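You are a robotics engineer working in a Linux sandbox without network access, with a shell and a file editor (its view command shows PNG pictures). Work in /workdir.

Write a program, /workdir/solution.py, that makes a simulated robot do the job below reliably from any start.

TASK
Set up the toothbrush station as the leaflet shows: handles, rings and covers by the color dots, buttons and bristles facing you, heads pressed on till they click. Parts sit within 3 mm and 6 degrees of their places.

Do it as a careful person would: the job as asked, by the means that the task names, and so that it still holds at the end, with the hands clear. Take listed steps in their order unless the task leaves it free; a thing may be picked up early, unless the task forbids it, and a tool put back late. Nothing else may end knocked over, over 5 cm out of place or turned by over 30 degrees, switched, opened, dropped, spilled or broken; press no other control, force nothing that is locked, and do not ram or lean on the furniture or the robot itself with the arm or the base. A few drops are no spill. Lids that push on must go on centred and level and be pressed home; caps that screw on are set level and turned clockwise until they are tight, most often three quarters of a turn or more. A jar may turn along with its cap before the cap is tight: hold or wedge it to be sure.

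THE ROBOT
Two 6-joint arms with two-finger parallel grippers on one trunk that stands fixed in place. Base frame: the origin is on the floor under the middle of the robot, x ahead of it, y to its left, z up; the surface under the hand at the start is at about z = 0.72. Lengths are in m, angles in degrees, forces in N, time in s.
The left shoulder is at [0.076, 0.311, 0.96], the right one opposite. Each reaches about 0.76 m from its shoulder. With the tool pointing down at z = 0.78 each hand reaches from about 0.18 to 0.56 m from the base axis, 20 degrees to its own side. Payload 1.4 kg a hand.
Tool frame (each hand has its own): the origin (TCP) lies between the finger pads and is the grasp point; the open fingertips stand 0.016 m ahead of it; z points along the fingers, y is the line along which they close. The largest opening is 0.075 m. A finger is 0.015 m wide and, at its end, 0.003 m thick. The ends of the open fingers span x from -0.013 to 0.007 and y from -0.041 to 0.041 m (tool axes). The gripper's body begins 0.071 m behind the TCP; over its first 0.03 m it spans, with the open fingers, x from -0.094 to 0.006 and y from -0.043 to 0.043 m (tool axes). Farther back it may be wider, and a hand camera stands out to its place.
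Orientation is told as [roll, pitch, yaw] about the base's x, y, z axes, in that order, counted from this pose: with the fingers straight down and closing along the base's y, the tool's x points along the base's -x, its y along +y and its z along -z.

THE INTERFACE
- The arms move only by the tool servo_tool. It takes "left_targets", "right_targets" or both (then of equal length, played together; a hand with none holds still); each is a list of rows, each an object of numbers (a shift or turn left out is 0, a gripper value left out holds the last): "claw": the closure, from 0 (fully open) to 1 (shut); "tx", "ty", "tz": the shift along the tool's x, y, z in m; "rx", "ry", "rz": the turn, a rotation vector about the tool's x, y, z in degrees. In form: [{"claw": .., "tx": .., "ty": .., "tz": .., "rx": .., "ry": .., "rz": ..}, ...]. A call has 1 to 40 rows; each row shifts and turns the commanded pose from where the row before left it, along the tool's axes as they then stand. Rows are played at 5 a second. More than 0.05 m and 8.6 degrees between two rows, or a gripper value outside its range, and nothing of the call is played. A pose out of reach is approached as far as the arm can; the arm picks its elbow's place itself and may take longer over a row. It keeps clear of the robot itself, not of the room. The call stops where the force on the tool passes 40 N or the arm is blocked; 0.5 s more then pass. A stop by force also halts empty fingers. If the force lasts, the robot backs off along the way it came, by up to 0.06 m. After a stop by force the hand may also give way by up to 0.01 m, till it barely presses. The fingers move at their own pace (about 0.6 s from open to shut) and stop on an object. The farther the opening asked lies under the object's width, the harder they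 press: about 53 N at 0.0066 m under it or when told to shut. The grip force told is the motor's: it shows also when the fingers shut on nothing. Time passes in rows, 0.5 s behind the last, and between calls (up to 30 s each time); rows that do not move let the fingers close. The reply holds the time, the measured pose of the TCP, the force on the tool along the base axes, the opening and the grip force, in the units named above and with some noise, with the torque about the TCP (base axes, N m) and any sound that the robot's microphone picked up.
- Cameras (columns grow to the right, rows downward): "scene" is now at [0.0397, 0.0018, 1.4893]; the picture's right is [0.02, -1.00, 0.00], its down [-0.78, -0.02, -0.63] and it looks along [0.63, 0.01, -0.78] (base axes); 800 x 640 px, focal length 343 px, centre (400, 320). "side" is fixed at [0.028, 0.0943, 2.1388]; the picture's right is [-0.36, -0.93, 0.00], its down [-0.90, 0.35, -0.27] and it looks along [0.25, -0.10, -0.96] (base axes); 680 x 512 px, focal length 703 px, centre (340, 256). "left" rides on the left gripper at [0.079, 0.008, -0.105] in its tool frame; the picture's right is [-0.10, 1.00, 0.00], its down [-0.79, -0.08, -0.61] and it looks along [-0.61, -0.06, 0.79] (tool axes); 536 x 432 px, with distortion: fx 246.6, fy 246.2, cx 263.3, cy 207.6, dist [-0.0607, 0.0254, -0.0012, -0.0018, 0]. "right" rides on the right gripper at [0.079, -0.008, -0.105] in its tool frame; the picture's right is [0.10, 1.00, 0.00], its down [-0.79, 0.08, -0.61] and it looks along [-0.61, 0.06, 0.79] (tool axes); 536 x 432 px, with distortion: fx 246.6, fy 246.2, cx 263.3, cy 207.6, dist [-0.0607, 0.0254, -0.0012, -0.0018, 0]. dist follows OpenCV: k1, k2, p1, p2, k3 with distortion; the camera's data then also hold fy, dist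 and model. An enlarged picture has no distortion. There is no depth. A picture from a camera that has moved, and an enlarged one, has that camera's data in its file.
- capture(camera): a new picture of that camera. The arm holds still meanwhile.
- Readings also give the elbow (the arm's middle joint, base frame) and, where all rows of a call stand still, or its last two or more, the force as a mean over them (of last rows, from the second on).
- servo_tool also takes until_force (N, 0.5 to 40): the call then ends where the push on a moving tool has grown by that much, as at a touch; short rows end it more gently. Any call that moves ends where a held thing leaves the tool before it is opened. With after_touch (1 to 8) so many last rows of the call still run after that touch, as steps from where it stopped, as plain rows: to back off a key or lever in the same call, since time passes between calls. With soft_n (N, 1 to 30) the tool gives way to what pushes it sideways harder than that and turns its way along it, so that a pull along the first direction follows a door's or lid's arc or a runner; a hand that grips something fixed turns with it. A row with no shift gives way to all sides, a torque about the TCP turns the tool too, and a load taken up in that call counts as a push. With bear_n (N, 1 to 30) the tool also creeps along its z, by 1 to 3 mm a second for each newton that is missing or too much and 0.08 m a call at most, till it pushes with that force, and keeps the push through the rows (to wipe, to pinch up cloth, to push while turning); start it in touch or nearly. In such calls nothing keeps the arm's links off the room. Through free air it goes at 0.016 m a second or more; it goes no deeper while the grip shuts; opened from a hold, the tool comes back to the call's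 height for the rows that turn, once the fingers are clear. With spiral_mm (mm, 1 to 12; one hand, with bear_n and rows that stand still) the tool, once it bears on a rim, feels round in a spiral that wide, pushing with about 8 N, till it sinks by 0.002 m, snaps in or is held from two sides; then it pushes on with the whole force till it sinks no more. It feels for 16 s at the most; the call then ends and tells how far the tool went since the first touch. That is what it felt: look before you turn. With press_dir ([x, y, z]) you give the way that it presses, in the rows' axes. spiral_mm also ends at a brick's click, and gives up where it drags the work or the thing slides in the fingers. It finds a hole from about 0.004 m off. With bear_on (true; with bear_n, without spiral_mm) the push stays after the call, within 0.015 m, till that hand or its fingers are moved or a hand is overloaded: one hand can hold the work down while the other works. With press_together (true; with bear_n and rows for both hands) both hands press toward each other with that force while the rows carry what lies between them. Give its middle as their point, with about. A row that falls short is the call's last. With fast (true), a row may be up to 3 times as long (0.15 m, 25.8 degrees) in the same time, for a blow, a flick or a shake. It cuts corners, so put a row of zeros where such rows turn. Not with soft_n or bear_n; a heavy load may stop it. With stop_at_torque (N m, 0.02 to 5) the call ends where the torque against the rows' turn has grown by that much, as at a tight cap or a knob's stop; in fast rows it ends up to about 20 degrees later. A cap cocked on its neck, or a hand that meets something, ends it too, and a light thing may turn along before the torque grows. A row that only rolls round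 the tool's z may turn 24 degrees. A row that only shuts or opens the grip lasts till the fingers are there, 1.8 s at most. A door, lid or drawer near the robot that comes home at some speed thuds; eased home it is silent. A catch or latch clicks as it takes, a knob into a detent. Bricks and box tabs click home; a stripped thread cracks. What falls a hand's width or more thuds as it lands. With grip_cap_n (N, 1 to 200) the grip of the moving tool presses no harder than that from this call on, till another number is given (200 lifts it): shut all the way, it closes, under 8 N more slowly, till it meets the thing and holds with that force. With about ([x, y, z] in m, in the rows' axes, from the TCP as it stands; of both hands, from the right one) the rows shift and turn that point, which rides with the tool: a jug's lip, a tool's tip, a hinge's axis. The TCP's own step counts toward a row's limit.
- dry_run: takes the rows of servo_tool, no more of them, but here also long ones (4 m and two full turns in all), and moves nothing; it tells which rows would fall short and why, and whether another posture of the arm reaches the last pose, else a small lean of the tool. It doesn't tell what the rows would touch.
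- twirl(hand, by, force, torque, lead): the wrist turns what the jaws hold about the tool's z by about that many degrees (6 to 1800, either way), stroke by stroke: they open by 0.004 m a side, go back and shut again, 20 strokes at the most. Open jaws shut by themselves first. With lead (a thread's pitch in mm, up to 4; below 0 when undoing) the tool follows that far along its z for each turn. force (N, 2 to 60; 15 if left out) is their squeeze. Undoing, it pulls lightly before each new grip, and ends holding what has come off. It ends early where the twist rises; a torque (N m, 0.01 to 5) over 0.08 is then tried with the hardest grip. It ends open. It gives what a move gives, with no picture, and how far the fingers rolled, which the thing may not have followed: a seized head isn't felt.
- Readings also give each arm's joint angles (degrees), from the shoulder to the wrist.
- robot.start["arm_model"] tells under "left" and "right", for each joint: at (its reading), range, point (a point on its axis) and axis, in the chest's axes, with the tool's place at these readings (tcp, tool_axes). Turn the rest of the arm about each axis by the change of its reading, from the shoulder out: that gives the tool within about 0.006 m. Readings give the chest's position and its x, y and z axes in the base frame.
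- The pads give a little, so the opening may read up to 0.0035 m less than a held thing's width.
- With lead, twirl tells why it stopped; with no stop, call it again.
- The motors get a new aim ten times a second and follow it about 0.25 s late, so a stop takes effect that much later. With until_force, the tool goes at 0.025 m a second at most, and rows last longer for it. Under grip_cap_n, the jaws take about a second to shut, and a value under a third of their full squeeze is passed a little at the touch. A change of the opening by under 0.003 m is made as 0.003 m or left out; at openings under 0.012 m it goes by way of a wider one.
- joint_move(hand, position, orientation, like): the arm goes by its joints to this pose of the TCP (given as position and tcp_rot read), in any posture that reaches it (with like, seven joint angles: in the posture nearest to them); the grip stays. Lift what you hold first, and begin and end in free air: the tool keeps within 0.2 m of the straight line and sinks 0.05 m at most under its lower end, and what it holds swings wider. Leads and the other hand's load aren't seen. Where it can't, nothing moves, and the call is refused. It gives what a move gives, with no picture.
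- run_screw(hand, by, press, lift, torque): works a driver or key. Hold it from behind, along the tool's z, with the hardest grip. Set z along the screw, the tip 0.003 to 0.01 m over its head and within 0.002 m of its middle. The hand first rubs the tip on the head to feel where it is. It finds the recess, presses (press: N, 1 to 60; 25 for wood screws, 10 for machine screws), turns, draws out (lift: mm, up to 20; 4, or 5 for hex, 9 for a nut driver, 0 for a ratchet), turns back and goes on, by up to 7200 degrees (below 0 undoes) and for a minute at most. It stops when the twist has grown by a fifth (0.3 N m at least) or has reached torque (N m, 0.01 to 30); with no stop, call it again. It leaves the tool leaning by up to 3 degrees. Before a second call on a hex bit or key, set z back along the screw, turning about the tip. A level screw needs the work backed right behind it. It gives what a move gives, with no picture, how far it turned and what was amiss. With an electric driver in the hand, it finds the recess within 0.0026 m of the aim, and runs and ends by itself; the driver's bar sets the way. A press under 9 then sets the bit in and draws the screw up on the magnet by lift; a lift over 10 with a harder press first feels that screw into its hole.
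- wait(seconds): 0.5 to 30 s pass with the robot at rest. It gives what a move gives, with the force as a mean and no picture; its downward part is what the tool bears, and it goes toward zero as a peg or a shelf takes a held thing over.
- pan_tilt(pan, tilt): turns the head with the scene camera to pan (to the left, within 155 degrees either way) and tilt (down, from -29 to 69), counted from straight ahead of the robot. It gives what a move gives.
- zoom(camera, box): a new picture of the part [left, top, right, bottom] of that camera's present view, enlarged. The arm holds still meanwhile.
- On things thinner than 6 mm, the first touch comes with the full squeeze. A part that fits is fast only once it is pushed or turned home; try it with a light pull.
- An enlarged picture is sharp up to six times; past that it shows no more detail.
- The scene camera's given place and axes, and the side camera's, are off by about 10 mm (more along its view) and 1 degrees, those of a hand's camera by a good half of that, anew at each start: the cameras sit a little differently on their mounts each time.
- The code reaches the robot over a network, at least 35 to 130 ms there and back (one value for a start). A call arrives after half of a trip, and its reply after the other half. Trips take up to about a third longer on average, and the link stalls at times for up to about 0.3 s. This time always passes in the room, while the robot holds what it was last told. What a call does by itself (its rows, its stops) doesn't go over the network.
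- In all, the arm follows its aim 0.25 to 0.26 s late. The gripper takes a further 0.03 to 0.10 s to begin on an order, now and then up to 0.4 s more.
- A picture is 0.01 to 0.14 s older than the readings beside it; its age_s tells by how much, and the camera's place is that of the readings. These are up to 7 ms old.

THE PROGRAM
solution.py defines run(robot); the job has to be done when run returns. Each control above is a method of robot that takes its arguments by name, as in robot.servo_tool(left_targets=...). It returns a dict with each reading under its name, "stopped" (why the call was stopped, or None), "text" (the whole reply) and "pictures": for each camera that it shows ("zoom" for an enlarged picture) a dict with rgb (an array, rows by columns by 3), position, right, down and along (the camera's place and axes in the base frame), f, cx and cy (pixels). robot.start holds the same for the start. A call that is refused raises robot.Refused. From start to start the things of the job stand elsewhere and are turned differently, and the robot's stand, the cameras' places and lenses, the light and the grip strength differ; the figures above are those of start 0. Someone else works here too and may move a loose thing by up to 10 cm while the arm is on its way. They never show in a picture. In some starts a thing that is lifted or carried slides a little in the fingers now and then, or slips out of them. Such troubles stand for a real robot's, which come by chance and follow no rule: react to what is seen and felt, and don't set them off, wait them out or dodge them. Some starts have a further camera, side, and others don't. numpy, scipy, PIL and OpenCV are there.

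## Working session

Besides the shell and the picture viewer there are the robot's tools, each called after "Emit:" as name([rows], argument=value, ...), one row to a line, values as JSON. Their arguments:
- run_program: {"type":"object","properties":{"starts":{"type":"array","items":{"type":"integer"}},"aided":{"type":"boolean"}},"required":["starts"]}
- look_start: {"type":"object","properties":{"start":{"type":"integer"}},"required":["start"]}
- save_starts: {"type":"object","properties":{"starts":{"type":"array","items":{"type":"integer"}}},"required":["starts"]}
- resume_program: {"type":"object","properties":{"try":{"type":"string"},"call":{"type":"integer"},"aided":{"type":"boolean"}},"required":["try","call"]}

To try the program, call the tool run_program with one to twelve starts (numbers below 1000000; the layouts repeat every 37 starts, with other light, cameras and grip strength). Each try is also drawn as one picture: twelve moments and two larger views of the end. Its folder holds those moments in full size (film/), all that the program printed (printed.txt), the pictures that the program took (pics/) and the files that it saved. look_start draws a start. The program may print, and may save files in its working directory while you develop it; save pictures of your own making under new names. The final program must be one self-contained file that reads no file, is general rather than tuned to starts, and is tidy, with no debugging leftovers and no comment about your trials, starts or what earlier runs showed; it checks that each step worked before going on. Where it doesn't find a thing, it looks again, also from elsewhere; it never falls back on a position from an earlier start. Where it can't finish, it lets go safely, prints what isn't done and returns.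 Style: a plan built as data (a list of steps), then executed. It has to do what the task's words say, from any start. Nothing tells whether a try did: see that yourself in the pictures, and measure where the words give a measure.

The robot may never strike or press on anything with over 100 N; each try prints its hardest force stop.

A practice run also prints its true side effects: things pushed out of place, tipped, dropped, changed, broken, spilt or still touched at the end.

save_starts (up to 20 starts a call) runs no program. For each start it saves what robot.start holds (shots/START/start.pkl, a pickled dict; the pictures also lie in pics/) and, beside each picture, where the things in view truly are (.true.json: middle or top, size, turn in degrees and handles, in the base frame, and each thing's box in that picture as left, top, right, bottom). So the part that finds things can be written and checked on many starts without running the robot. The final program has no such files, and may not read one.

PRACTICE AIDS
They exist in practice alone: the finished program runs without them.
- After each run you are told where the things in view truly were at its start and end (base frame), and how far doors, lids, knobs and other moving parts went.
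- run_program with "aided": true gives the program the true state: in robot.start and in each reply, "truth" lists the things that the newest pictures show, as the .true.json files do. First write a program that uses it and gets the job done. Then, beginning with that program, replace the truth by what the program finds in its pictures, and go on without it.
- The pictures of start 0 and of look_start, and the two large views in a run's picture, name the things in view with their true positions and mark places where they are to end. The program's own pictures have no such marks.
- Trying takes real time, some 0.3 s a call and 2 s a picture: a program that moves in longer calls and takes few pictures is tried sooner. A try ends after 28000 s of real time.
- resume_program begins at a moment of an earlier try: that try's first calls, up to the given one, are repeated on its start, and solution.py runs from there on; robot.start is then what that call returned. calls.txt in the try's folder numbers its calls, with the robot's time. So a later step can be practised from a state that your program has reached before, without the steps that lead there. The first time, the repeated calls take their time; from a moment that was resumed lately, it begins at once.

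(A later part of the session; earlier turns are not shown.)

```bash
cd /workdir && cat src/60_scene.py src/70_grasps.py
```

```text
# ---------------------------------------------------------------- what stands where

TABLE_HEIGHT = 720.0
HEAD_AIMS = ((0, 62), (0, 45), (25, 55), (-25, 55))
MAT = ((-100.5, 196), (-396, 396))
SUPPORTS = ((0.0, (-65, 65), (-130, 130)), (MAT_Z, (-104, 200), (-400, 400)), (TABLE_Z, (-999, 999), (-999, 999)))
MAT_HALVES = [corners((-130, 330), ys, (TABLE_Z, 20)) for ys in ((20, 480), (-480, -20))]
TABLE_HALVES = [corners((-170, 560), ys, (TABLE_Z, 20)) for ys in ((0, 620), (-620, 0))]
HEADINGS = turn(Z, np.arange(0, 360, 15))
RESTS = {"upright": pose()[None], "lying": HEADINGS @ turn(Y, 90),
         "leaning": HEADINGS @ turn(Y, 45), "upside down": turn(X, 180)[None]}
# For each way to rest: the doubt of height, tilt and heading, and how much less likely it is.
REST_DOUBTS = {"upright": (1, 0.7, 0, 0), "lying": (1, 3, 8, 0.08),
               "leaning": (5, 12, 12, 0.15), "upside down": (1, 0.7, 0, 0.08)}
LEAFLET_LEAN = turn(Y, 29)


def fixtures():
    """The table with its basket, the mat, the station and the leaflet (origin at its foot)."""
    basket = (101, 388), (-603, -420), (TABLE_Z, 24)
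    table = Frame(pieces=[block("wood", (-162, 578), (-600, 600), (-70, TABLE_Z), edges=False),
                          block("paper", *basket, edges=False)],
                  solids=[box((-165, 600), (-620, 620), (-120, TABLE_Z), slack=3), box(*basket)])
    mat = Frame(pieces=[block("mat", *MAT, (MAT_Z - 0.1, MAT_Z))],
                solids=[box(*SUPPORTS[1][1:], (-60, MAT_Z), slack=3)])
    station = Frame(pieces=station_pieces(), solids=[box(*SUPPORTS[0][1:], (-60, 0), slack=2)])
    sheet = corners((0, 0.1), (-211, 211), (0, 307))
    leaflet = Frame(shift(230, 0, TABLE_Z), pieces=[Piece("paper", apply(LEAFLET_LEAN, sheet))],
                    solids=[box((-1, 60), (-214, 214), (0, 310)).moved(LEAFLET_LEAN)])
    return table, mat, station, leaflet


class Scene:
    """The robot's picture of the table, and the ways to keep it true."""

    def __init__(self, robot):
        self.robot = robot
        self.arms = [Arm(robot, name) for name in SIDES]
        self.table, self.mat, self.station, self.leaflet = self.fixtures = fixtures()
        self.pegs = []
        self.parts = [Part(sort, colour) for sort in KINDS for colour in
                      (BRUSH_COLOURS if sort in ("handle", "ring", "cover") else [None] * (4 if sort == "head" else 1))]
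        self.head, self.dots = Frame(), {}
        self.lenses = {arm.name: arm.lens for arm in self.arms}
        self.cameras = {"scene": self.head} | {arm.name: arm.camera for arm in self.arms}
        self.gains = dict.fromkeys(self.cameras, np.ones(3, np.float32))
        self.stand_at(shift(-350, 0, TABLE_Z - TABLE_HEIGHT))

    def stand_at(self, base):
        self.base = base
        for arm in self.arms:
            arm.base = base
            arm.refresh()

    def seen(self):
        return [part for part in self.parts if part.state != "unseen"]

    def bodies(self):
        """Everything that shows in pictures."""
        limbs = [limb for arm in self.arms for limb in arm.links + arm.fingers if limb.pieces]
        return [*self.fixtures, *self.seen(), *limbs]

    def obstacles(self, arm, but=()):
        things = [thing for thing in (*self.fixtures, *self.pegs, *self.seen()) if thing not in but]
        solids = [solid.moved(thing.world()) for thing in things for solid in thing.solids]
        return solids + arm.trunk() + next(other for other in self.arms if other is not arm).solids()

    def view_of(self, camera, picture):
        return View(balanced(picture["rgb"], self.gains[camera]), picture["f"],
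                    (picture["cx"] - 0.5, picture["cy"] - 0.5), self.cameras[camera])

    def picture(self, camera, points=None, margin=12.0):
        """A picture that holds the points, as much enlarged as they allow; all the view without."""
        lens = self.lenses[camera]
        size = np.array(lens["rgb"].shape[1::-1], float)
        middle, half = size / 2, size / 2
        if points is not None:
            local = apply(inverse(self.cameras[camera].world()), points)
            depth = np.maximum(local[:, 2:], 20)
            pixels = lens["f"] * local[:, :2] / depth + (lens["cx"], lens["cy"])
            spare = margin * lens["f"] / np.median(depth)
            low, high = np.clip(pixels.min(0) - spare, 0, size), np.clip(pixels.max(0) + spare, 0, size)
            half = half * np.clip(max((high - low) / size), 1 / 6, 1)
            middle = np.clip((low + high) / 2, half, size - half)
        reply = self.robot.zoom(camera=camera, box=np.r_[middle - half, middle + half].tolist())
        return self.view_of(camera, reply["pictures"]["zoom"])

    def balance(self, camera, view):
        """Correct a camera's colour cast by the mat's known colour."""
        evidence = Evidence(view, self.bodies())
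        shown = evidence.view.image[evidence.known == COLOURS.index("mat")]
        if len(shown) > 300:
            tint = np.median(shown, 0)
            gain = np.clip(MAT_TINT * tint.mean() / tint, 0.8, 1.25).astype(np.float32)
            self.gains[camera], view.image = self.gains[camera] * gain, balanced(view.image, gain)

    @staticmethod
    def slide(body, evidence, reach):
        """Slide a body along its level to where its colours show best; returns the area that agrees."""
        anchor = body.local[:3, 3]
        offset, score, _ = evidence.match(body, reach)
        body.local = pose(body.local[:3, :3], evidence.view.on_level(evidence.view.project(anchor) + offset, anchor[2]))
        return score

    def find_station(self):
        """Find the station with the head's camera and make it the origin; False if it doesn't show."""
        for pan, tilt in HEAD_AIMS:
            self.robot.pan_tilt(pan=pan, tilt=tilt)
            self.robot.wait(seconds=0.5)
            self.lenses["scene"] = self.robot.capture(camera="scene")["pictures"]["scene"]
            told = camera_pose(self.lenses["scene"])
            self.head.local = self.base @ told
            view = self.picture("scene")
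            evidence, guesses = Evidence(view, []), []
            for yaw in range(-30, 31, 6):
                guess = Frame(turn(Z, yaw), pieces=self.station.pieces + self.mat.pieces)
                self.slide(guess, evidence, 300)
                guesses.append((self.slide(guess, evidence, 40), guess.local))
            self.head.reset(inverse(max(guesses, key=lambda guess: guess[0])[1]) @ self.head.local, 10, 1)
            self.head.doubt(10, (0, 0, 3), about=apply(inverse(self.head.local), np.zeros(3)))
            self.balance("scene", view)
            marks = [self.station, self.mat]
            fit([view], marks, [self.head], marks, 30)
            self.head.doubt(3, 0.3)
            views = [view, self.picture("scene", self.station.points())]
            if fit(views, marks, [self.head], marks, 5)[self.station][0] > 0.6:
                found = self.head.local @ inverse(told)
                level = turn(Z, np.degrees(np.arctan2(found[1, 0], found[0, 0])))
                self.stand_at(shift(*self.head.local[:3, 3] - apply(level, told[:3, 3])) @ level)
                self.read_dots(views[1])
                self.find_leaflet(view)
                return True
        return False

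    def read_dots(self, view):
        spots = view.project(np.array([apply(shift(DOT_ROW, y), circle(3, 0, 12)) for y in BRUSH_PLACES]))
        colours = np.median(view.sample(spots), 1)[:, None]
        hues = cv2.cvtColor(colours, cv2.COLOR_RGB2HSV)[..., 0]
        places, choices = linear_sum_assignment(abs(wrap(hues - COLOUR_TABLE[:len(BRUSH_COLOURS), 0])))
        self.dots = {BRUSH_COLOURS[choice]: BRUSH_PLACES[place] for place, choice in zip(places, choices)}

    def find_leaflet(self, view):
        evidence = Evidence(view, [self.table, self.mat, self.station])
        for reach in (120, 30):
            self.slide(self.leaflet, evidence, reach)
        self.leaflet.doubt((15, 15, 1), (0.2, 2, 3))
        fit([view], [self.leaflet], [self.leaflet], self.fixtures, 25)

    def lay(self, part, orientation, view, pixel):
        """Put a part, turned so, on whatever lies behind a pixel, with its middle on that pixel."""
        centred = orientation @ shift(z=-part.kind.height / 2)
        part.local = centred
        above = -part.points()[:, 2].min() + part.kind.peg * (not part.touched)
        for level, xs, ys in SUPPORTS:
            middle = view.on_level(pixel, level + above)
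            if xs[0] < middle[0] < xs[1] and ys[0] < middle[1] < ys[1]:
                break
        part.local = shift(*middle) @ centred

    def best_rest(self, part, evidence, pixel, orientations, reach):
        """Lay a part near a pixel in that of the orientations which its colours speak for most."""
        guesses = []
        for orientation in orientations:
            self.lay(part, orientation, evidence.view, pixel)
            offset, score, _ = evidence.match(part, reach)
            guesses.append((score, pixel + offset, orientation))
        score, pixel, orientation = max(guesses, key=lambda guess: guess[0])
        self.lay(part, orientation, evidence.view, pixel)
        return score, pixel, orientation

    def explain(self, part, views, evidence, seed):
        """How well the part explains a patch of colour, and its likeliest pose there with its doubt."""
        kind, bodies, found = part.kind, self.bodies() + [part], [(0, None, None)]
        rolls = turn(Z, np.arange(0, kind.period or 1, 15))
        guesses = {rest: self.best_rest(part, evidence, seed, RESTS[rest], 8 + kind.height / 2) for rest in kind.rests}
        most = max(score for score, *_ in guesses.values())
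        for rest, (score, pixel, orientation) in guesses.items():
            if score < max(40, 0.4 * most):
                continue
            self.best_rest(part, evidence, pixel, orientation @ rolls, 8)
            height, tilt, heading, rarity = REST_DOUBTS[rest]
            part.reset(part.local, (3, 3, height), (tilt, tilt, heading), about=Z * kind.height / 2)
            part.doubt(0, (0, 0, 10 * bool(kind.period)), axes=part.local)
            share, length = fit(views, [part], [part], bodies, 6)[part]
            _, score, area = evidence.match(part)
            merit = share * min(1, length / 40) * np.clip(score / max(most, 0.6 * area), 0, 1) - rarity
            note(part, rest, share, length, score / max(area, 40), score / most, merit)
            found.append((merit, part.local, part.covariance))
        return max(found, key=lambda guess: guess[0])

    def find(self, alike, views, evidences):
        """Look for unseen parts that look alike, wherever their colours show."""
        found = []
        for evidence in evidences:
            for seed in evidence.seeds(alike[0], 2 + 2 * len(alike)):
                merit, local, covariance = self.explain(alike[0], views, evidence, seed)
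                if merit > 0.35:
                    found.append((merit, local, covariance))
                if len(alike) == 1 and merit > 0.7:
                    break
        taken = []
        for _, local, covariance in sorted(found, key=lambda guess: -guess[0]):
            middle = apply(local, Z * alike[0].kind.height / 2)
            if len(taken) < len(alike) and all(norm(part.middle() - middle) > 20 for part in taken):
                part = alike[len(taken)]
                part.local, part.covariance, part.state = local, covariance, "loose"
                taken.append(part)
                for evidence in evidences:
                    evidence.include(part)

    def survey(self, views):
        """Forget the loose parts that the views show to be gone, then look for all unseen ones."""
        bodies = self.bodies()
        for part in self.parts:
            if part.state == "loose":
                outlines = [Outline(view, part, bodies) for view in views]
                outlines = [outline for outline in outlines if len(outline.points) >= 8]
                for outline in outlines:
                    outline.search(3)
                share, length = support(outlines, 2.0)
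                if length > 30 and share < 0.45:
                    part.state = "unseen"
        missing = [part for part in self.parts if part.state == "unseen"]
        if missing:
            evidences = [Evidence(view, self.bodies()) for view in views]
            for _, alike in groupby(missing, str):
                self.find(list(alike), views, evidences)

    def look(self, arm, parts, points, reach, overhead=False):
        """Correct where the hand and the parts are by a new picture; True if all of them match it."""
        views = [self.picture(camera, points) for camera in [arm.name] + ["scene"] * overhead]
        free, bodies = [arm.tool, *parts], self.bodies()
        targets = [self.station, *parts, *(part for part in self.parts if part.state == "placed" and part not in parts)]
        before = [(frame.local, frame.covariance) for frame in free]
        for widening in (1, 3):
            shares = fit(views, targets, free, bodies, reach * widening)
            note("look", views, targets, bodies, shares, free, before)
            if all(shares[part][0] > 0.5 for part in parts) and (shares[self.station][0] > 0.5 or shares[self.station][1] < 60):
                arm.learn()
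                return True
            for frame, (local, covariance) in zip(free, before):
                frame.local, frame.covariance = local, covariance * 9
        for frame, (_, covariance) in zip(free, before):
            frame.covariance = covariance
        return False

    def calibrate_camera(self, arm):
        """Find how the hand's camera sits on its mount, from pictures of the fingers."""
        shots = []
        for opening in (25, 60):
            arm.grip(opening)
            arm.rest()
            tips = apply(arm.tool.world(), corners((-30, 10), (-45, 45), (-30, 20)))
            shots.append((self.picture(arm.name, tips), [Frame(finger.local, arm.tool, finger.pieces) for finger in arm.fingers]))
        for reach, doubt in ((14, (7, 0.7)), (3, (3, 0.5))):
            arm.camera.reset(arm.camera.local, *doubt)
            shares = [fit([view], fingers, [arm.camera], fingers + [arm.tool], reach) for view, fingers in shots]
        note("camera", arm, shares)
        if min(share for found in shares for share, _ in found.values()) < 0.35:
            raise Trouble(f"the {arm.name} camera doesn't show its fingers")

    def calibrate_arm(self, arm):
        """Find where the hand is, from a picture of the station."""
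        view, marks, bodies = self.picture(arm.name, self.station.points(), 70), [self.station, self.mat], self.bodies()
        guess = Frame(pieces=self.station.pieces + self.mat.pieces)
        self.slide(guess, Evidence(view, arm.fingers), 80)
        arm.tool.local = inverse(guess.local) @ arm.tool.local
        prior = arm.tool.covariance
        for reach in (20, 4):
            arm.tool.covariance = prior
            arm.tool.doubt(3, 0.3)
            shares = fit([view], marks, [arm.tool], bodies, reach)
        note("look", [view], marks, bodies, shares, [arm.tool], [(arm.tool_at(arm.joints), prior)])
        if shares[self.station][0] < 0.6:
            arm.refresh()
            return False
        arm.tool.doubt(0.3, 0.05)
        arm.learn()
        self.balance(arm.name, view)
        return True


# ---------------------------------------------------------------- choosing grasps

PITCHES = np.arange(-100, 101, 10)
FINGERTIP = FINGER[0, 0]
SPARE_OPENING = 17.0
LIFT, HOVER = 30.0, 14.0


def beyond(value, scale):
    """A cost that sets in softly where a value turns positive."""
    return (np.maximum(value, 0) / scale) ** 2


@dataclass
class Grasp:
    arm: Arm
    hold: np.ndarray        # the tool's pose in the part's frame
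    opening: float
    cost: float

    def standoff(self, part):
        """How far back along the fingers the hand is clear of the part."""
        balls = np.vstack([solid.moved(inverse(self.hold)).balls() for solid in part.solids])
        between_fingers = balls[abs(balls[:, 0] + 8) < 22 + balls[:, 3]]
        return FINGERTIP + 20 - (between_fingers[:, 2] - between_fingers[:, 3]).min()


def holds_on(kind, arm):
    """Tool poses on a kind of part by manner and side, with their costs and the openings they need."""
    pitch, height, bite = np.array(list(product(PITCHES, kind.holds, kind.bites)), float).T
    manners = shift(z=height) @ aimed(0, pitch) @ shift(x=3, z=bite - FINGERTIP)
    eye, foot = (manners @ arm.camera.local)[:, :3, 3], inverse(manners @ arm.camera.local)[:, :3, 3]
    costs = (((pitch - kind.pitch) / 25) ** 2).clip(0, 6) + 0.08 * abs(height - kind.holds[0]) + 0.4 * (kind.bites[0] - bite)
    costs += beyond(angle_between(foot, Z) - 28, 5) + beyond(35 - angle_between(eye, Z), 4)
    costs[clearance([(manners, arm.link_bunches[6])], kind.solids) < 5] = np.inf
    sides = turn(Z, kind.sides)
    points = np.vstack([piece.points for piece in kind.pieces("white")])
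    openings = np.ptp(sides[:, :3, 1] @ points.T, axis=1) + SPARE_OPENING
    return sides @ manners[:, None], costs[:, None] + np.zeros(len(sides)), openings + np.zeros((len(manners), 1))


def posture_costs(arm, tools):
    joints = arm.joints_for(tools)
    margin = joint_margin(joints)
    costs = beyond(22 - margin, 9) + beyond(62 - joints[..., 2], 6) + (joints[..., 4:] - (90, 0)) ** 2 @ (1e-4, 1e-4)
    return joints, np.where(margin > 4, costs, np.inf)


def pose_costs(arm, tools, leaving, openings, obstacles, costs=0.0):
    """What it costs to have the hand at each pose, and to come and go by those of leaving."""
    joints, own = posture_costs(arm, tools)
    ways = [posture_costs(arm, way) for way in leaving]
    costs = costs + own + 0.2 * sum(way_costs for _, way_costs in ways)
    for postures in [joints] + [way_joints for way_joints, _ in ways]:
        open_ = np.isfinite(costs)
        if open_.any():
            gaps = arm.gaps(postures[open_], obstacles, np.broadcast_to(openings, costs.shape)[open_])
            costs[open_] += np.where(gaps > 3, (11 / np.maximum(gaps, 3)) ** 2, np.inf)
    return costs


def picking_costs(scene, arm, part, holds, openings, costs):
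    tools = part.world() @ holds
    leaving = [tools @ shift(z=-25), tools @ shift(z=-60), shift(z=LIFT) @ tools]
    return pose_costs(arm, tools, leaving, openings, scene.obstacles(arm, part.chain()), costs)


def placing_costs(scene, arm, part, place, tools, openings, costs=0.0):
    leaving = [tools @ shift(z=-40), shift(z=part.kind.gate + HOVER) @ tools]
    return pose_costs(arm, tools, leaving, openings - 5, scene.obstacles(arm, [part] + place.stack), costs)


def choose_grasp(scene, part, place, period):
    """The best way to take a part so that it can be put in its place, turned by any of the periods."""
    apart = np.subtract.outer(part.kind.sides, part.kind.sides)
    allowed = np.where(apart % (period or 1) == 0, 0, np.inf)
    grasps = []
    for arm in scene.arms:
        holds, costs, openings = holds_on(part.kind, arm)
        picking = picking_costs(scene, arm, part, holds, openings, costs)
        wanted = np.where(np.isfinite(picking[:, :, None] + allowed).any(1), 0, np.inf)
        placing = placing_costs(scene, arm, part, place, place.pose() @ holds, openings, wanted)
        total = picking + (placing[:, None] + allowed).min(2)
        best = np.unravel_index(np.argmin(total), total.shape)
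        grasps.append(Grasp(arm, holds[best], min(WIDEST, openings[best]), total[best]))
    return min(grasps, key=lambda grasp: grasp.cost)


def choose_turn(scene, arm, part, place, period):
    """The best of the turns about its axis with which the part in the hand can be put in its place."""
    turns = turn(Z, np.arange(0, 360, period or 10))
    tools = place.pose() @ turns @ inverse(part.local)
    costs = placing_costs(scene, arm, part, place, tools, arm.opening + SPARE_OPENING)
    return turns[np.argmin(costs)] if np.isfinite(costs.min()) else None
```

```bash
cd /workdir && cat src/80_job.py src/90_plan.py devrun.py dv.py build.py solution.py
```

```text
# ---------------------------------------------------------------- actions

STATION_VIEWS = ((-60, 90, 190, -25, 10), (-50, 20, 135, 5, 30), (-20, 130, 150, -55, 20))


@dataclass
class Place:
    """Where a part belongs: a pose on the station, or on the handle at the bottom of a stack of parts."""

    local: np.ndarray
    stack: list

    def host(self):
        return self.stack[0] if self.stack else None

    def pose(self):
        return self.host().world() @ self.local if self.stack else self.local


class Job:
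    def __init__(self, robot):
        self.scene = Scene(robot)
        self.random = np.random.default_rng(0)

    # Moving.

    def travel(self, arm, tool, solids=None):
        goal = arm.joints_for(tool)
        if joint_margin(goal) < 1:
            raise Trouble(f"the {arm.name} arm doesn't reach there")
        gaps = partial(arm.gaps, solids=solids or self.scene.obstacles(arm, [arm.held]), load=arm.load())
        for wanted in (28, 18, 10):
            path = find_route(arm, goal, gaps, wanted, self.random)
            if path is not None:
                note("travel", arm, wanted, gaps(path).min())
                return arm.follow(paced(path, gaps(path)), free=True)
        raise Trouble(f"the {arm.name} arm finds no clear way")

    def glide(self, arm, tool, speed=7.0):
        path = tool_line(arm, arm.tool.world(), tool)
        if joint_margin(path).min() < 0:
            raise Trouble(f"the {arm.name} arm can't go straight there")
        path[0] = arm.joints
        arm.follow(paced(path, np.full(len(path), FAR), speed))

    def park(self, arm, solids=None):
        tool = self.scene.base @ shift(256, 470 * arm.side, 1010) @ aimed(10 * arm.side)
        if norm((tool - arm.tool.world())[:3, 3]) > 40:
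            self.travel(arm, tool, solids)

    def prepare(self):
        scene = self.scene
        unknown = [box((0, 900), (-700, 700), (0, 860)), box((490, 900), (-400, 400), (0, 1020))]
        for arm, other in zip(scene.arms, scene.arms[::-1]):
            arm.relax()
            self.park(arm, [solid.moved(scene.base) for solid in unknown] + arm.trunk() + other.solids())
        if not scene.find_station():
            raise Trouble("the station doesn't show")
        scene.survey([scene.picture("scene", half, 0) for half in MAT_HALVES])
        note("parts", scene)
        for arm in scene.arms:
            found = 0
            for x, y, z, heading, pitch in STATION_VIEWS:
                self.travel(arm, shift(x, y * arm.side, z) @ aimed(heading * arm.side, pitch))
                if not found:
                    scene.calibrate_camera(arm)
                found += scene.calibrate_arm(arm)
            self.park(arm)
            if not found:
                raise Trouble(f"the {arm.name} camera doesn't show the station")

    # Taking.

    def pick(self, part, grasp):
        scene, arm = self.scene, grasp.arm
        self.park(next(other for other in scene.arms if other is not arm))
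        arm.grip(grasp.opening)
        back = shift(z=-grasp.standoff(part))
        self.travel(arm, part.world() @ grasp.hold @ back)
        part.doubt((3, 3, 0.5), 0.3)
        if not scene.look(arm, [part], part.points(), 8):
            part.state = "unseen"
            raise Trouble(f"{part} isn't where it was")
        weights = np.diag(1 / np.array([1.5, 1.2, 4, 2, 2, 2]))
        arm.settle(np.eye(4), part.world() @ grasp.hold @ back, weights, 2)
        self.glide(arm, part.world() @ grasp.hold)
        part.doubt((1, 1, 0.2), 0.2)
        if not scene.look(arm, [part], part.points(), 4):
            self.glide(arm, arm.tool.world() @ back)
            part.state = "unseen"
            raise Trouble(f"{part} isn't between the fingers")
        depth = 0.12 * (FINGERTIP + grasp.hold[:3, 2] @ (Z * part.kind.holds[0] - grasp.hold[:3, 3]) * -1) + 0.2
        weights = np.diag(1 / np.array([1.0, 0.6, np.clip(depth, 0.6, 1.4), 1.5, 1.5, 1.5]))
        arm.settle(np.eye(4), part.world() @ grasp.hold, weights)
        arm.grip(0, grip_cap_n=part.kind.squeeze)
        arm.rest()
        note("gripped", part, arm.opening, arm.reply[arm.name + "_finger_force"])
        part.touched = True
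        if arm.opening < 4:
            arm.grip(grasp.opening)
            self.glide(arm, arm.tool.world() @ back)
            part.state = "unseen"
            raise Trouble(f"the fingers shut on nothing instead of {part}")
        part.attach(arm.tool)
        part.state, arm.held = "held", part
        centre = apply(part.local, Z * part.kind.holds[0])
        part.reset(shift(y=-centre[1]) @ part.local, (1.5, 0.7, 1.5), (2, 4, 2), axes=arm.tool.world(),
                   about=Z * part.kind.holds[0])
        part.doubt(0, (0, 0, 4 * bool(part.kind.period)), axes=part.world())
        self.glide(arm, shift(z=LIFT) @ arm.tool.world())
        if not scene.look(arm, [part], part.points(), 5):
            raise Trouble(f"{part} doesn't show in the hand")

    # Setting in.

    def watch(self, arm, part, place, points, slip=0.2):
        """Look at the part in the hand and at its place."""
        part.doubt((slip, slip / 3, slip), (slip / 2, 1.5 * slip, slip / 2), axes=arm.tool.world(),
                   about=inverse(part.local)[:3, 3])
        for host in place.stack[:1]:
            host.doubt(0.1, (0.2, 0.2, 0.3))
        if not self.scene.look(arm, [part] + place.stack[:1], points, 3 + 2 * slip, overhead=True):
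            raise Trouble(f"{part} doesn't show in the hand over its place")

    def line_up(self, arm, part, place, spin, gap=3.0):
        """Bring the part to where a turn of the shoulder alone takes it into the mouth of its place."""
        for attempt in range(5):
            gate = place.pose() @ spin @ shift(z=part.kind.gate)
            arc = arm.motions(part.local)[:3, 1]
            skew = arc[:2] / arc[2]
            weights = np.diag([1 / 0.35, 1 / 0.35, 1 / 1.3, 1 / 0.9, 1 / 0.9, 1.2 * bool(part.kind.period)])
            weights[:2, 2] = -skew / 0.35
            nudges = arm.settle(part.local, gate @ shift(*skew * gap, gap), weights)
            if attempt and not nudges:
                return
            self.watch(arm, part, place, apply(gate, corners((-22, 22), (-22, 22), (-10, 28))))

    def insert(self, arm, part, place):
        kind = part.kind
        spin = choose_turn(self.scene, arm, part, place, kind.period)
        if spin is None:
            raise Trouble(f"{part} can't be brought to its place as it is held")

        def over(height):
            return place.pose() @ spin @ shift(z=height)

        def offset():
            return to_twist(inverse(over(0)) @ part.world())

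        top = SHAFT_TOP - kind.seat if part.sort == "ring" else kind.gate
        self.travel(arm, over(top + HOVER) @ inverse(part.local))
        self.watch(arm, part, place, np.vstack([part.points(), apply(over(kind.gate - 10), circle(25, 0))]), slip=2)
        arm.settle(part.local, over(top + HOVER), np.diag(1 / np.array([0.8, 0.8, 6, 1.5, 1.5, 1.5 if kind.period else 99])), 3)
        for _ in range(4):
            self.glide(arm, over(kind.gate + 5) @ inverse(part.local), 5)
            self.line_up(arm, part, place, spin)
            note("lined up", part, offset() - np.r_[0, 0, kind.gate, 0, 0, 0])
            drop = offset()[2] - kind.gate + 4
            change = -drop / arm.motions(part.local)[2, 1] * np.eye(6)[1]
            arm.follow(np.linspace(arm.joints, arm.joints + change, 4)[1:])
            note("lowered", part, offset() - np.r_[0, 0, kind.gate, 0, 0, 0])
            self.watch(arm, part, place, apply(over(kind.gate), corners((-22, 22), (-22, 22), (-10, 40))), slip=0.8)
            note("seen", part, offset() - np.r_[0, 0, kind.gate, 0, 0, 0])
            if offset()[2] < kind.gate - 1.2:
                break
        else:
            raise Trouble(f"{part} doesn't go in")
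        if part.sort != "ring":
            self.glide(arm, shift(*(over(0) - part.world())[:3, 3]) @ arm.tool.world(), 4)
            note("seated", part, offset(), arm.reply[arm.name + "_contact_force"])
        if part.sort == "head":
            self.press(arm, part)
            note("pressed", part, offset())
        self.let_go(arm, part, place)

    def press(self, arm, part):
        for force in (8, 14, 20, 26, 32):
            arm.play(np.linspace(arm.commanded(), arm.pushing(part.local, force), 5)[1:])
            note("press", force, arm.commanded() - arm.joints, arm.reply[arm.name + "_contact_force"], arm.reply[arm.name + "_torque"], part.world()[:3, 3], arm.reply["text"])
            if "click" in arm.reply["text"]:
                break
        arm.play(np.linspace(arm.commanded(), arm.joints + SAG, 5)[1:])

    def let_go(self, arm, part, place):
        arm.rest()
        part.attach(place.host())
        part.state, arm.held = "placed", None
        width = arm.opening
        arm.grip(min(WIDEST, width + SPARE_OPENING - 3))
        arm.rest()
        back = Grasp(arm, inverse(part.world()) @ arm.tool.world(), 0, 0).standoff(part)
        self.glide(arm, arm.tool.world() @ shift(z=-back))
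        part.reset(part.local, (1, 1, 3), (1.5, 1.5, 2 * bool(part.kind.period)))
        self.scene.look(arm, [part], part.points(), 5, overhead=True)
        note("placed", part, to_twist(inverse(place.pose()) @ part.world()))

    # Steps.

    def part_for(self, step):
        parts = [part for part in self.scene.parts if part.sort == step.sort]
        named = [part for part in parts if part.colour == step.colour]
        if named:
            return named[0]
        free = [part for part in parts if part.colour is None]
        part = min(free, key=lambda part: (part.state == "unseen", abs(part.local[1, 3] - 2.5 * self.scene.dots[step.colour])))
        part.colour = step.colour
        return part

    def place_for(self, step):
        seat = KINDS[step.sort].seat
        if step.sort in FRONT_PLACES:
            return Place(shift(FRONT_ROW, FRONT_PLACES[step.sort], seat), [])
        if step.sort == "handle":
            return Place(shift(BRUSH_ROW, self.scene.dots[step.colour], seat), [])
        below = ("handle", "ring", "head")[:("handle", "ring", "head", "cover").index(step.sort)]
        stack = [self.part_for(Step(sort, step.colour)) for sort in below]
        return Place(shift(z=seat), stack)

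    def do(self, step):
        part, place = self.part_for(step), self.place_for(step)
        if part.state == "unseen":
            for arm in self.scene.arms:
                self.park(arm)
            self.scene.survey([self.scene.picture("scene", half, 0) for half in MAT_HALVES])
        if part.state == "unseen":
            raise Trouble(f"{part} doesn't show")
        if part.state == "loose":
            grasp = choose_grasp(self.scene, part, place, part.kind.period)
            note("grasp", part, grasp)
            if not np.isfinite(grasp.cost):
                raise Trouble(f"no way to take {part}")
            self.pick(part, grasp)
        self.insert(next(arm for arm in self.scene.arms if arm.held is part), part, place)


# ---------------------------------------------------------------- the plan

@dataclass(frozen=True)
class Step:
    sort: str
    colour: str = None


PLAN = [Step(sort, colour) for sort in ("handle", "ring", "head", "cover") for colour in BRUSH_COLOURS]
PLAN += [Step("floss"), Step("tube"), Step("cup"), Step("timer")]


def run(robot):
    job = Job(robot)
    job.prepare()
    for step in PLAN:
        job.do(step)
"""dev: logging around main.py"""
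import sys,os,time,pickle,traceback; sys.path.insert(0,'/workdir')
import main as m
from main import *
from dv import overlay
np.set_printoptions(suppress=True,linewidth=220,precision=1)
class Spy:
    def __init__(s,robot,n=0): s.robot=robot; s.start=robot.start; s.Refused=robot.Refused; s.n=n; s.t=0; s.truth={}; s.log=[]
    def __getattr__(s,name):
        if name.startswith('__'): raise AttributeError(name)
        f=getattr(s.robot,name)
        def call(**kw):
            r=f(**kw); s.n+=1; s.t=r.get('time_s',s.t)
            for t in r.get('truth',[]) or []: s.truth[t['name']]=dict(t,n=s.n)
            s.log.append((s.n,name,{k:v for k,v in kw.items() if 'targets' not in k},{k:v for k,v in r.items() if k not in('pictures','truth')}))
            return r
        return call
G=dict(spy=None,job=None)
def f(x):
    if isinstance(x,np.ndarray): return np.array2string(x,precision=1,floatmode='fixed').replace('  ',' ').replace('[ ','[')
    if isinstance(x,(float,np.floating)): return '%.1f'%x
    if isinstance(x,Arm): return x.name
    if isinstance(x,Part): return str(x)[4:]
    return str(x)
def nm(b):
    S=G['job'].scene
    return f(b) if isinstance(b,Part) else 'st' if b is S.station else 'mat' if b is S.mat else 'tool' if any(b is a.tool for a in S.arms) else '?'
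def note(tag,*a):
    spy=G['spy']; head=f'{spy.n:4d} {spy.t:5.0f}s'
    if not isinstance(tag,str): return
    if tag=='look':
        views,targets,bodies,shares,free,before=a
        txt=' '.join(f'{nm(b)} {s:.2f}/{l:.0f}' for b,(s,l) in shares.items() if l>15 or b in free)
        txt+=' | '+' '.join(f'{nm(fr)} {f(to_twist(inverse(b[0])@fr.local))}' for fr,b in zip(free,before))
        print(head,'  look',txt); os.makedirs('looks',exist_ok=True)
        for i,v in enumerate(views): cv2.imwrite(f'looks/{spy.n:04d}_{i}.jpg',overlay(v,targets,bodies,crop=False)[...,::-1],[1,80])
    elif tag=='settle': print(head,'    settle',f(a[0]),np.round(a[1],2).tolist())
    elif tag=='camera': print(head,'camera',a[0].name,f(to_twist(inverse(a[0].camera.local)@MOUNT(a[0]))),[round(s,2) for d in a[1] for s,_ in d.values()])
    elif tag=='parts':
        print(head,'parts','; '.join(f'{f(p)} '+(f'{p.middle().round().astype(int).tolist()}'+(f' tilt {angle_between(p.local[:3,2],Z):.0f}' if p.local[2,2]<.99 else '') if p.state!='unseen' else 'UNSEEN') for p in a[0].parts))
    elif tag=='grasp':
        p,g=a[:2]; h=g.hold
        print(head,'GRASP',f(p),g.arm.name,'cost %.1f pitch %.0f side %.0f z %.0f open %.0f'%(g.cost,np.degrees(np.arctan2(-h[2,0],-h[2,2])),np.degrees(np.arctan2(-h[0,1],h[1,1])),h[2,3],g.opening),'cpu %.0f'%time.process_time())
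    elif tag=='save': save(a[0])
    else: print(head,tag,*[f(x) for x in a])
    sys.stdout.flush()
def MOUNT(arm):
    s=G['spy'].start; return inverse(tool_reading(s,arm.name))@camera_pose(s['pictures'][arm.name]) if arm.name in s.get('pictures',{}) else arm.camera.local
def bind(job,robot):
    job.scene.robot=robot
    for a in job.scene.arms: a.robot=robot
def save(label=''):
    job,spy=G['job'],G['spy']; bind(job,None); os.makedirs('states',exist_ok=True)
    for a in job.scene.arms: a.reply={k:v for k,v in a.reply.items() if k!='pictures'}
    pickle.dump(job,open(f'states/{spy.n:04d}.pkl','wb')); bind(job,spy); print(f'{spy.n:4d} {spy.t:5.0f}s == saved',label)
def begin(robot,state=None):
    m.note=note; spy=G['spy']=Spy(robot,int(os.path.basename(state)[:4]) if state else 0)
    if state:
        job=pickle.load(open(state,'rb')); bind(job,spy)
        for p in job.scene.parts: p.kind=KINDS[p.sort]; p.pieces=p.kind.pieces(p.colour); p.solids=list(p.kind.solids)
    else: job=Job(spy)
    G['job']=job; return job
def end():
    pickle.dump(G['spy'].log,open('calls.pkl','wb')); print('cpu %.0f'%time.process_time())
def truth(part):
    for n,t in G['spy'].truth.items():
        if (part.sort in n or part.sort=='floss' and 'case' in n) and (part.colour or '') in n: print('      truth',n,t['n'],t['centre'],t['yaw'],t['tilt'])
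"""dev helpers on top of main.py"""
import sys; sys.path.insert(0,'/workdir')
import main as m
from main import *
from tools import sheet, load
import pickle,time
np.set_printoptions(suppress=True,linewidth=200,precision=2)
def overlay(view,targets,bodies,k=2,crop=True,pad=25):
    im=cv2.resize(np.clip(view.image,0,255).astype(np.uint8),None,fx=k,fy=k,interpolation=cv2.INTER_CUBIC); P=[]
    for b in targets:
        o=Outline(view,b,bodies)
        if len(o.points)<4: continue
        o.search(1.); sl=np.maximum(1.,.35*o.scale); off,r,_=o.choose(np.zeros(len(o.points)),sl[:,None]); P.append(o.pixels)
        for u,a,rr,s in zip((o.pixels+.5)*k-.5,off,r,sl):
            cv2.circle(im,tuple(np.round(u*16).astype(int)),18,(0,255,0) if abs(a)<s and rr>.15 else (255,0,255),-1,cv2.LINE_AA,4)
    if crop and P:
        P=np.vstack(P); a=np.maximum(P.min(0)-pad,0).astype(int)*k; b=(P.max(0)+pad).astype(int)*k; im=im[a[1]:b[1],a[0]:b[0]]
    return im
def fitsheet(ims,path='/workdir/tmp/a.png',cols=4,size=470):
    o=[]
    for i in ims:
        s=size/max(i.shape[:2]); o.append(cv2.resize(i,None,fx=s,fy=s,interpolation=cv2.INTER_AREA if s<1 else cv2.INTER_CUBIC))
    sheet(o,path,cols)
def old_view(l,M):
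    """view from old logs; M in metres, base frame of start 0"""
    p=l['pic']; M=M.copy(); M[:3,3]=(M[:3,3]-[.4045,-.0195,.766])*1e3
    return View(p['rgb'].astype(np.float32),p['f'],(p['cx']-.5,p['cy']-.5),Frame(M))
"""dev: joins src/*.py into main.py"""
import glob
open('/workdir/main.py','w').write(''.join(open(f).read() for f in sorted(glob.glob('/workdir/src/*.py'))).rstrip()+'\n')
import sys; sys.path.insert(0,'/workdir')
from devrun import *
def run(robot):
    job=begin(robot); S=job.scene
    try:
        job.prepare(); save('prepared')
        L,R=S.arms; out=[]
        job.travel(L,shift(-40,250,200)@aimed(-90,45))
        for k,(tool,w) in enumerate(((shift(20,-60,150)@aimed(0,0),40),(shift(20,-60,150)@aimed(90,0),40),(shift(20,-60,150)@aimed(90,0),75),(shift(20,-60,150)@aimed(-70,0),40),(shift(20,-20,200)@aimed(90,70),40))):
            try: job.travel(R,tool)
            except Trouble as e: print(e); continue
            R.grip(w); R.rest()
            pts=apply(R.tool.world(),corners((-100,110),(-60,60),(-190,20)))
            for cam in('left','scene'):
                v=S.picture(cam,pts,0); out.append((v.image.astype(np.uint8),v.focal,v.centre,inverse(R.tool.world())@v.frame.world(),R.opening,R.joints))
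        pickle.dump(out,open('grip.pkl','wb')); job.park(R); job.park(L)
    finally: end()
```

View /workdir/start0/pics/000_scene.png

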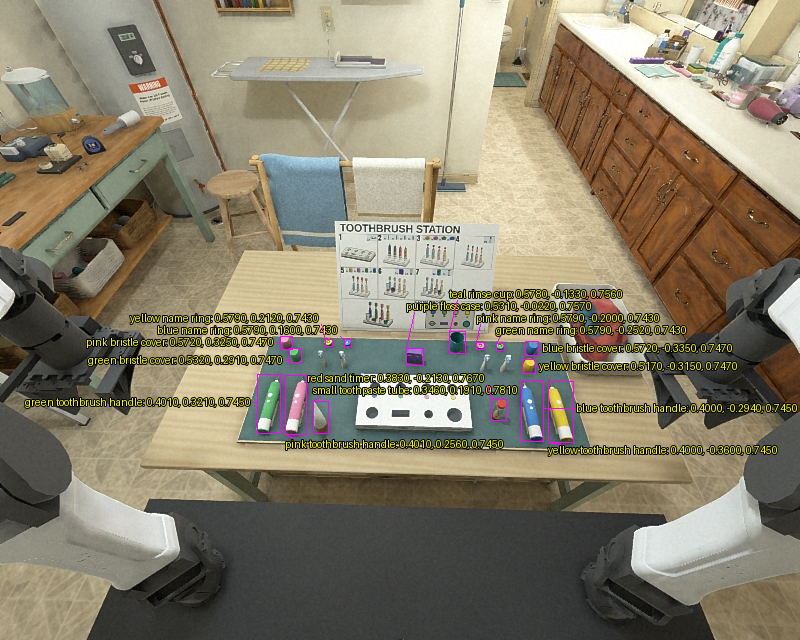

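```bash
cd /workdir && ls tmp runs runs/011_start0 && cat tmp/pl.py tmp/layouts.py && cat tools.py
```

```text
runs:
001_start0
003_start0
004_start0
005_start0
006_start0
006_start3
006_start8
007_start0
008_start0
009_start0
009_start1
009_start11
009_start2
009_start4
009_start5
009_start7
009_start8
010_start0
010_start3
011_start0

runs/011_start0:
calls.pkl
calls.txt
film
film.png
grip.pkl
looks
pics
printed.txt
solution.py
states

tmp:
a.png
a.py
b.png
c9.pkl
c9.py
cams4.pkl
col9.pkl
col9.py
col9b.py
d9.py
err1.py
f9.py
f9b.py
fit1.py
fit2.py
fit3.py
fit4.py
fitbase.py
fitkin.py
g11.py
gain9.pkl
grip0.npy
grip1.npy
h9.py
h9b.py
hull.py
k9.py
k9b.py
k9c.py
k9d.py
k9e.py
ks.py
layouts.py
leaf.png
mount9.pkl
n10.py
n10b.py
n10c.py
p9.pkl
p9.py
p9b.py
p9c.py
p9d.py
parts9.pkl
pl.py
pl2.py
plot.py
rect.py
s9.py
scen.py
scen2.py
shapefit.py
sol009.py
st1.py
st2.py
st3.py
starts.png
sv.py
sv2.py
v1.py
import sys
exec(open('sv.py').read().split('ims=[]')[0])
def describe(part,g):
    h=g.hold; pitch=np.degrees(np.arctan2(-h[2,0],-h[2,2])); c=apply(h,np.array([-3,0,0.]))
    return '%s cost %.1f pitch %.0f side %.0f tcp z %.0f open %.0f q %s'%(g.arm.name,g.cost,pitch,np.degrees(np.arctan2(-h[0,1],h[1,1])),h[2,3],g.opening,g.arm.joints_for(part.world()@h).round())
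for s in map(int,sys.argv[1:]):
    L=L9(s); r=R(L); J=Job(r); S=J.scene; last=[e for e in L if kind(e)=='head'][0]['reply']
    for a in S.arms: a.absorb(last)
    S.find_station(); S.survey([S.picture('scene',h) for h in MAT_HALVES]); print('==',s)
    for st in PLAN:
        p,pl=J.part_for(st),J.place_for(st); t=time.process_time(); g=choose_grasp(S,p,pl,p.kind.period); t=time.process_time()-t
        o=''
        if np.isfinite(g.cost):
            d=describe(p,g); p.parent=g.arm.tool; p.local=inverse(g.hold); g.arm.opening=g.opening-17; sp=choose_turn(S,g.arm,p,pl,p.kind.period)
            o=g.arm.joints_for(pl.pose()@sp@g.hold).round() if sp is not None else None
        else: d='NONE'
        print(f'{str(p)[4:]:14}',d,o,'%.1fs'%t); p.parent=pl.host(); p.local=pl.local; p.state='placed'
import json, glob, pickle, numpy as np, sys, os
for k in sorted(int(x) for x in os.listdir('shots')):
    T={}
    for f in glob.glob(f'shots/{k}/pics/*.true.json'):
        for t in json.load(open(f))['things']: T[t['name']]=t
    s=pickle.load(open(f'shots/{k}/start.pkl','rb'))
    hs=[T.get(c+' toothbrush handle') for c in ('green','pink','blue','yellow')]
    ref=np.array([0.321,0.256,-0.294,-0.36])+0.0195
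    P=np.array([h['centre'][:2] for h in hs if h]); r=np.array([x for x,h in zip(ref,hs) if h])
    A=np.linalg.lstsq(np.c_[np.ones(len(r)),r],P,rcond=None)[0]
    o=A[0]; ey=A[1]/np.linalg.norm(A[1]); ex=np.array([ey[1],-ey[0]]); yaw=np.degrees(np.arctan2(ex[1],ex[0]))
    print('== start',k,'origin',o.round(3),'yaw %.1f'%yaw,'cams',list(s['pictures']),'head',s['text'].split('\n')[-1],'L',s['left_position'],s['left_tcp_rot'],'R',s['right_position'],s['right_tcp_rot'], 'scene',s['pictures']['scene']['position'],s['pictures']['scene']['f'],s['pictures']['scene']['rgb'].shape)
    out=[]
    for n in sorted(T,key=lambda n:n.split()[-1]):
        t=T[n]; d=np.array(t['centre'][:2])-o
        if 'handle' in n and k>1 or 'ring' in n and k>1: continue
        out.append('%s %s(%.3f %.3f %.3f y%.0f t%d)'%(n.split()[0],n.split()[-1],d@ex,d@ey,t['centre'][2],(t['yaw']-yaw+180)%360-180,t['tilt']))
    print('   ','; '.join(out))
import numpy as np, cv2, pickle, glob
def sheet(ims,path,cols=3,w=None):
    if w: ims=[cv2.resize(i,(w,int(round(i.shape[0]*w/i.shape[1]))),interpolation=cv2.INTER_AREA if w<i.shape[1] else cv2.INTER_CUBIC) for i in ims]
    H=max(i.shape[0] for i in ims); W=max(i.shape[1] for i in ims); n=(len(ims)+cols-1)//cols
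    o=np.zeros((H*n,W*min(cols,len(ims)),3),np.uint8)
    for k,i in enumerate(ims): o[k//cols*H:k//cols*H+i.shape[0],k%cols*W:k%cols*W+i.shape[1]]=i
    cv2.imwrite(path,o[...,::-1])
def load(n): return pickle.load(open(glob.glob(f'/workdir/runs/{n:03d}_*/log.pkl')[0],'rb'))
```

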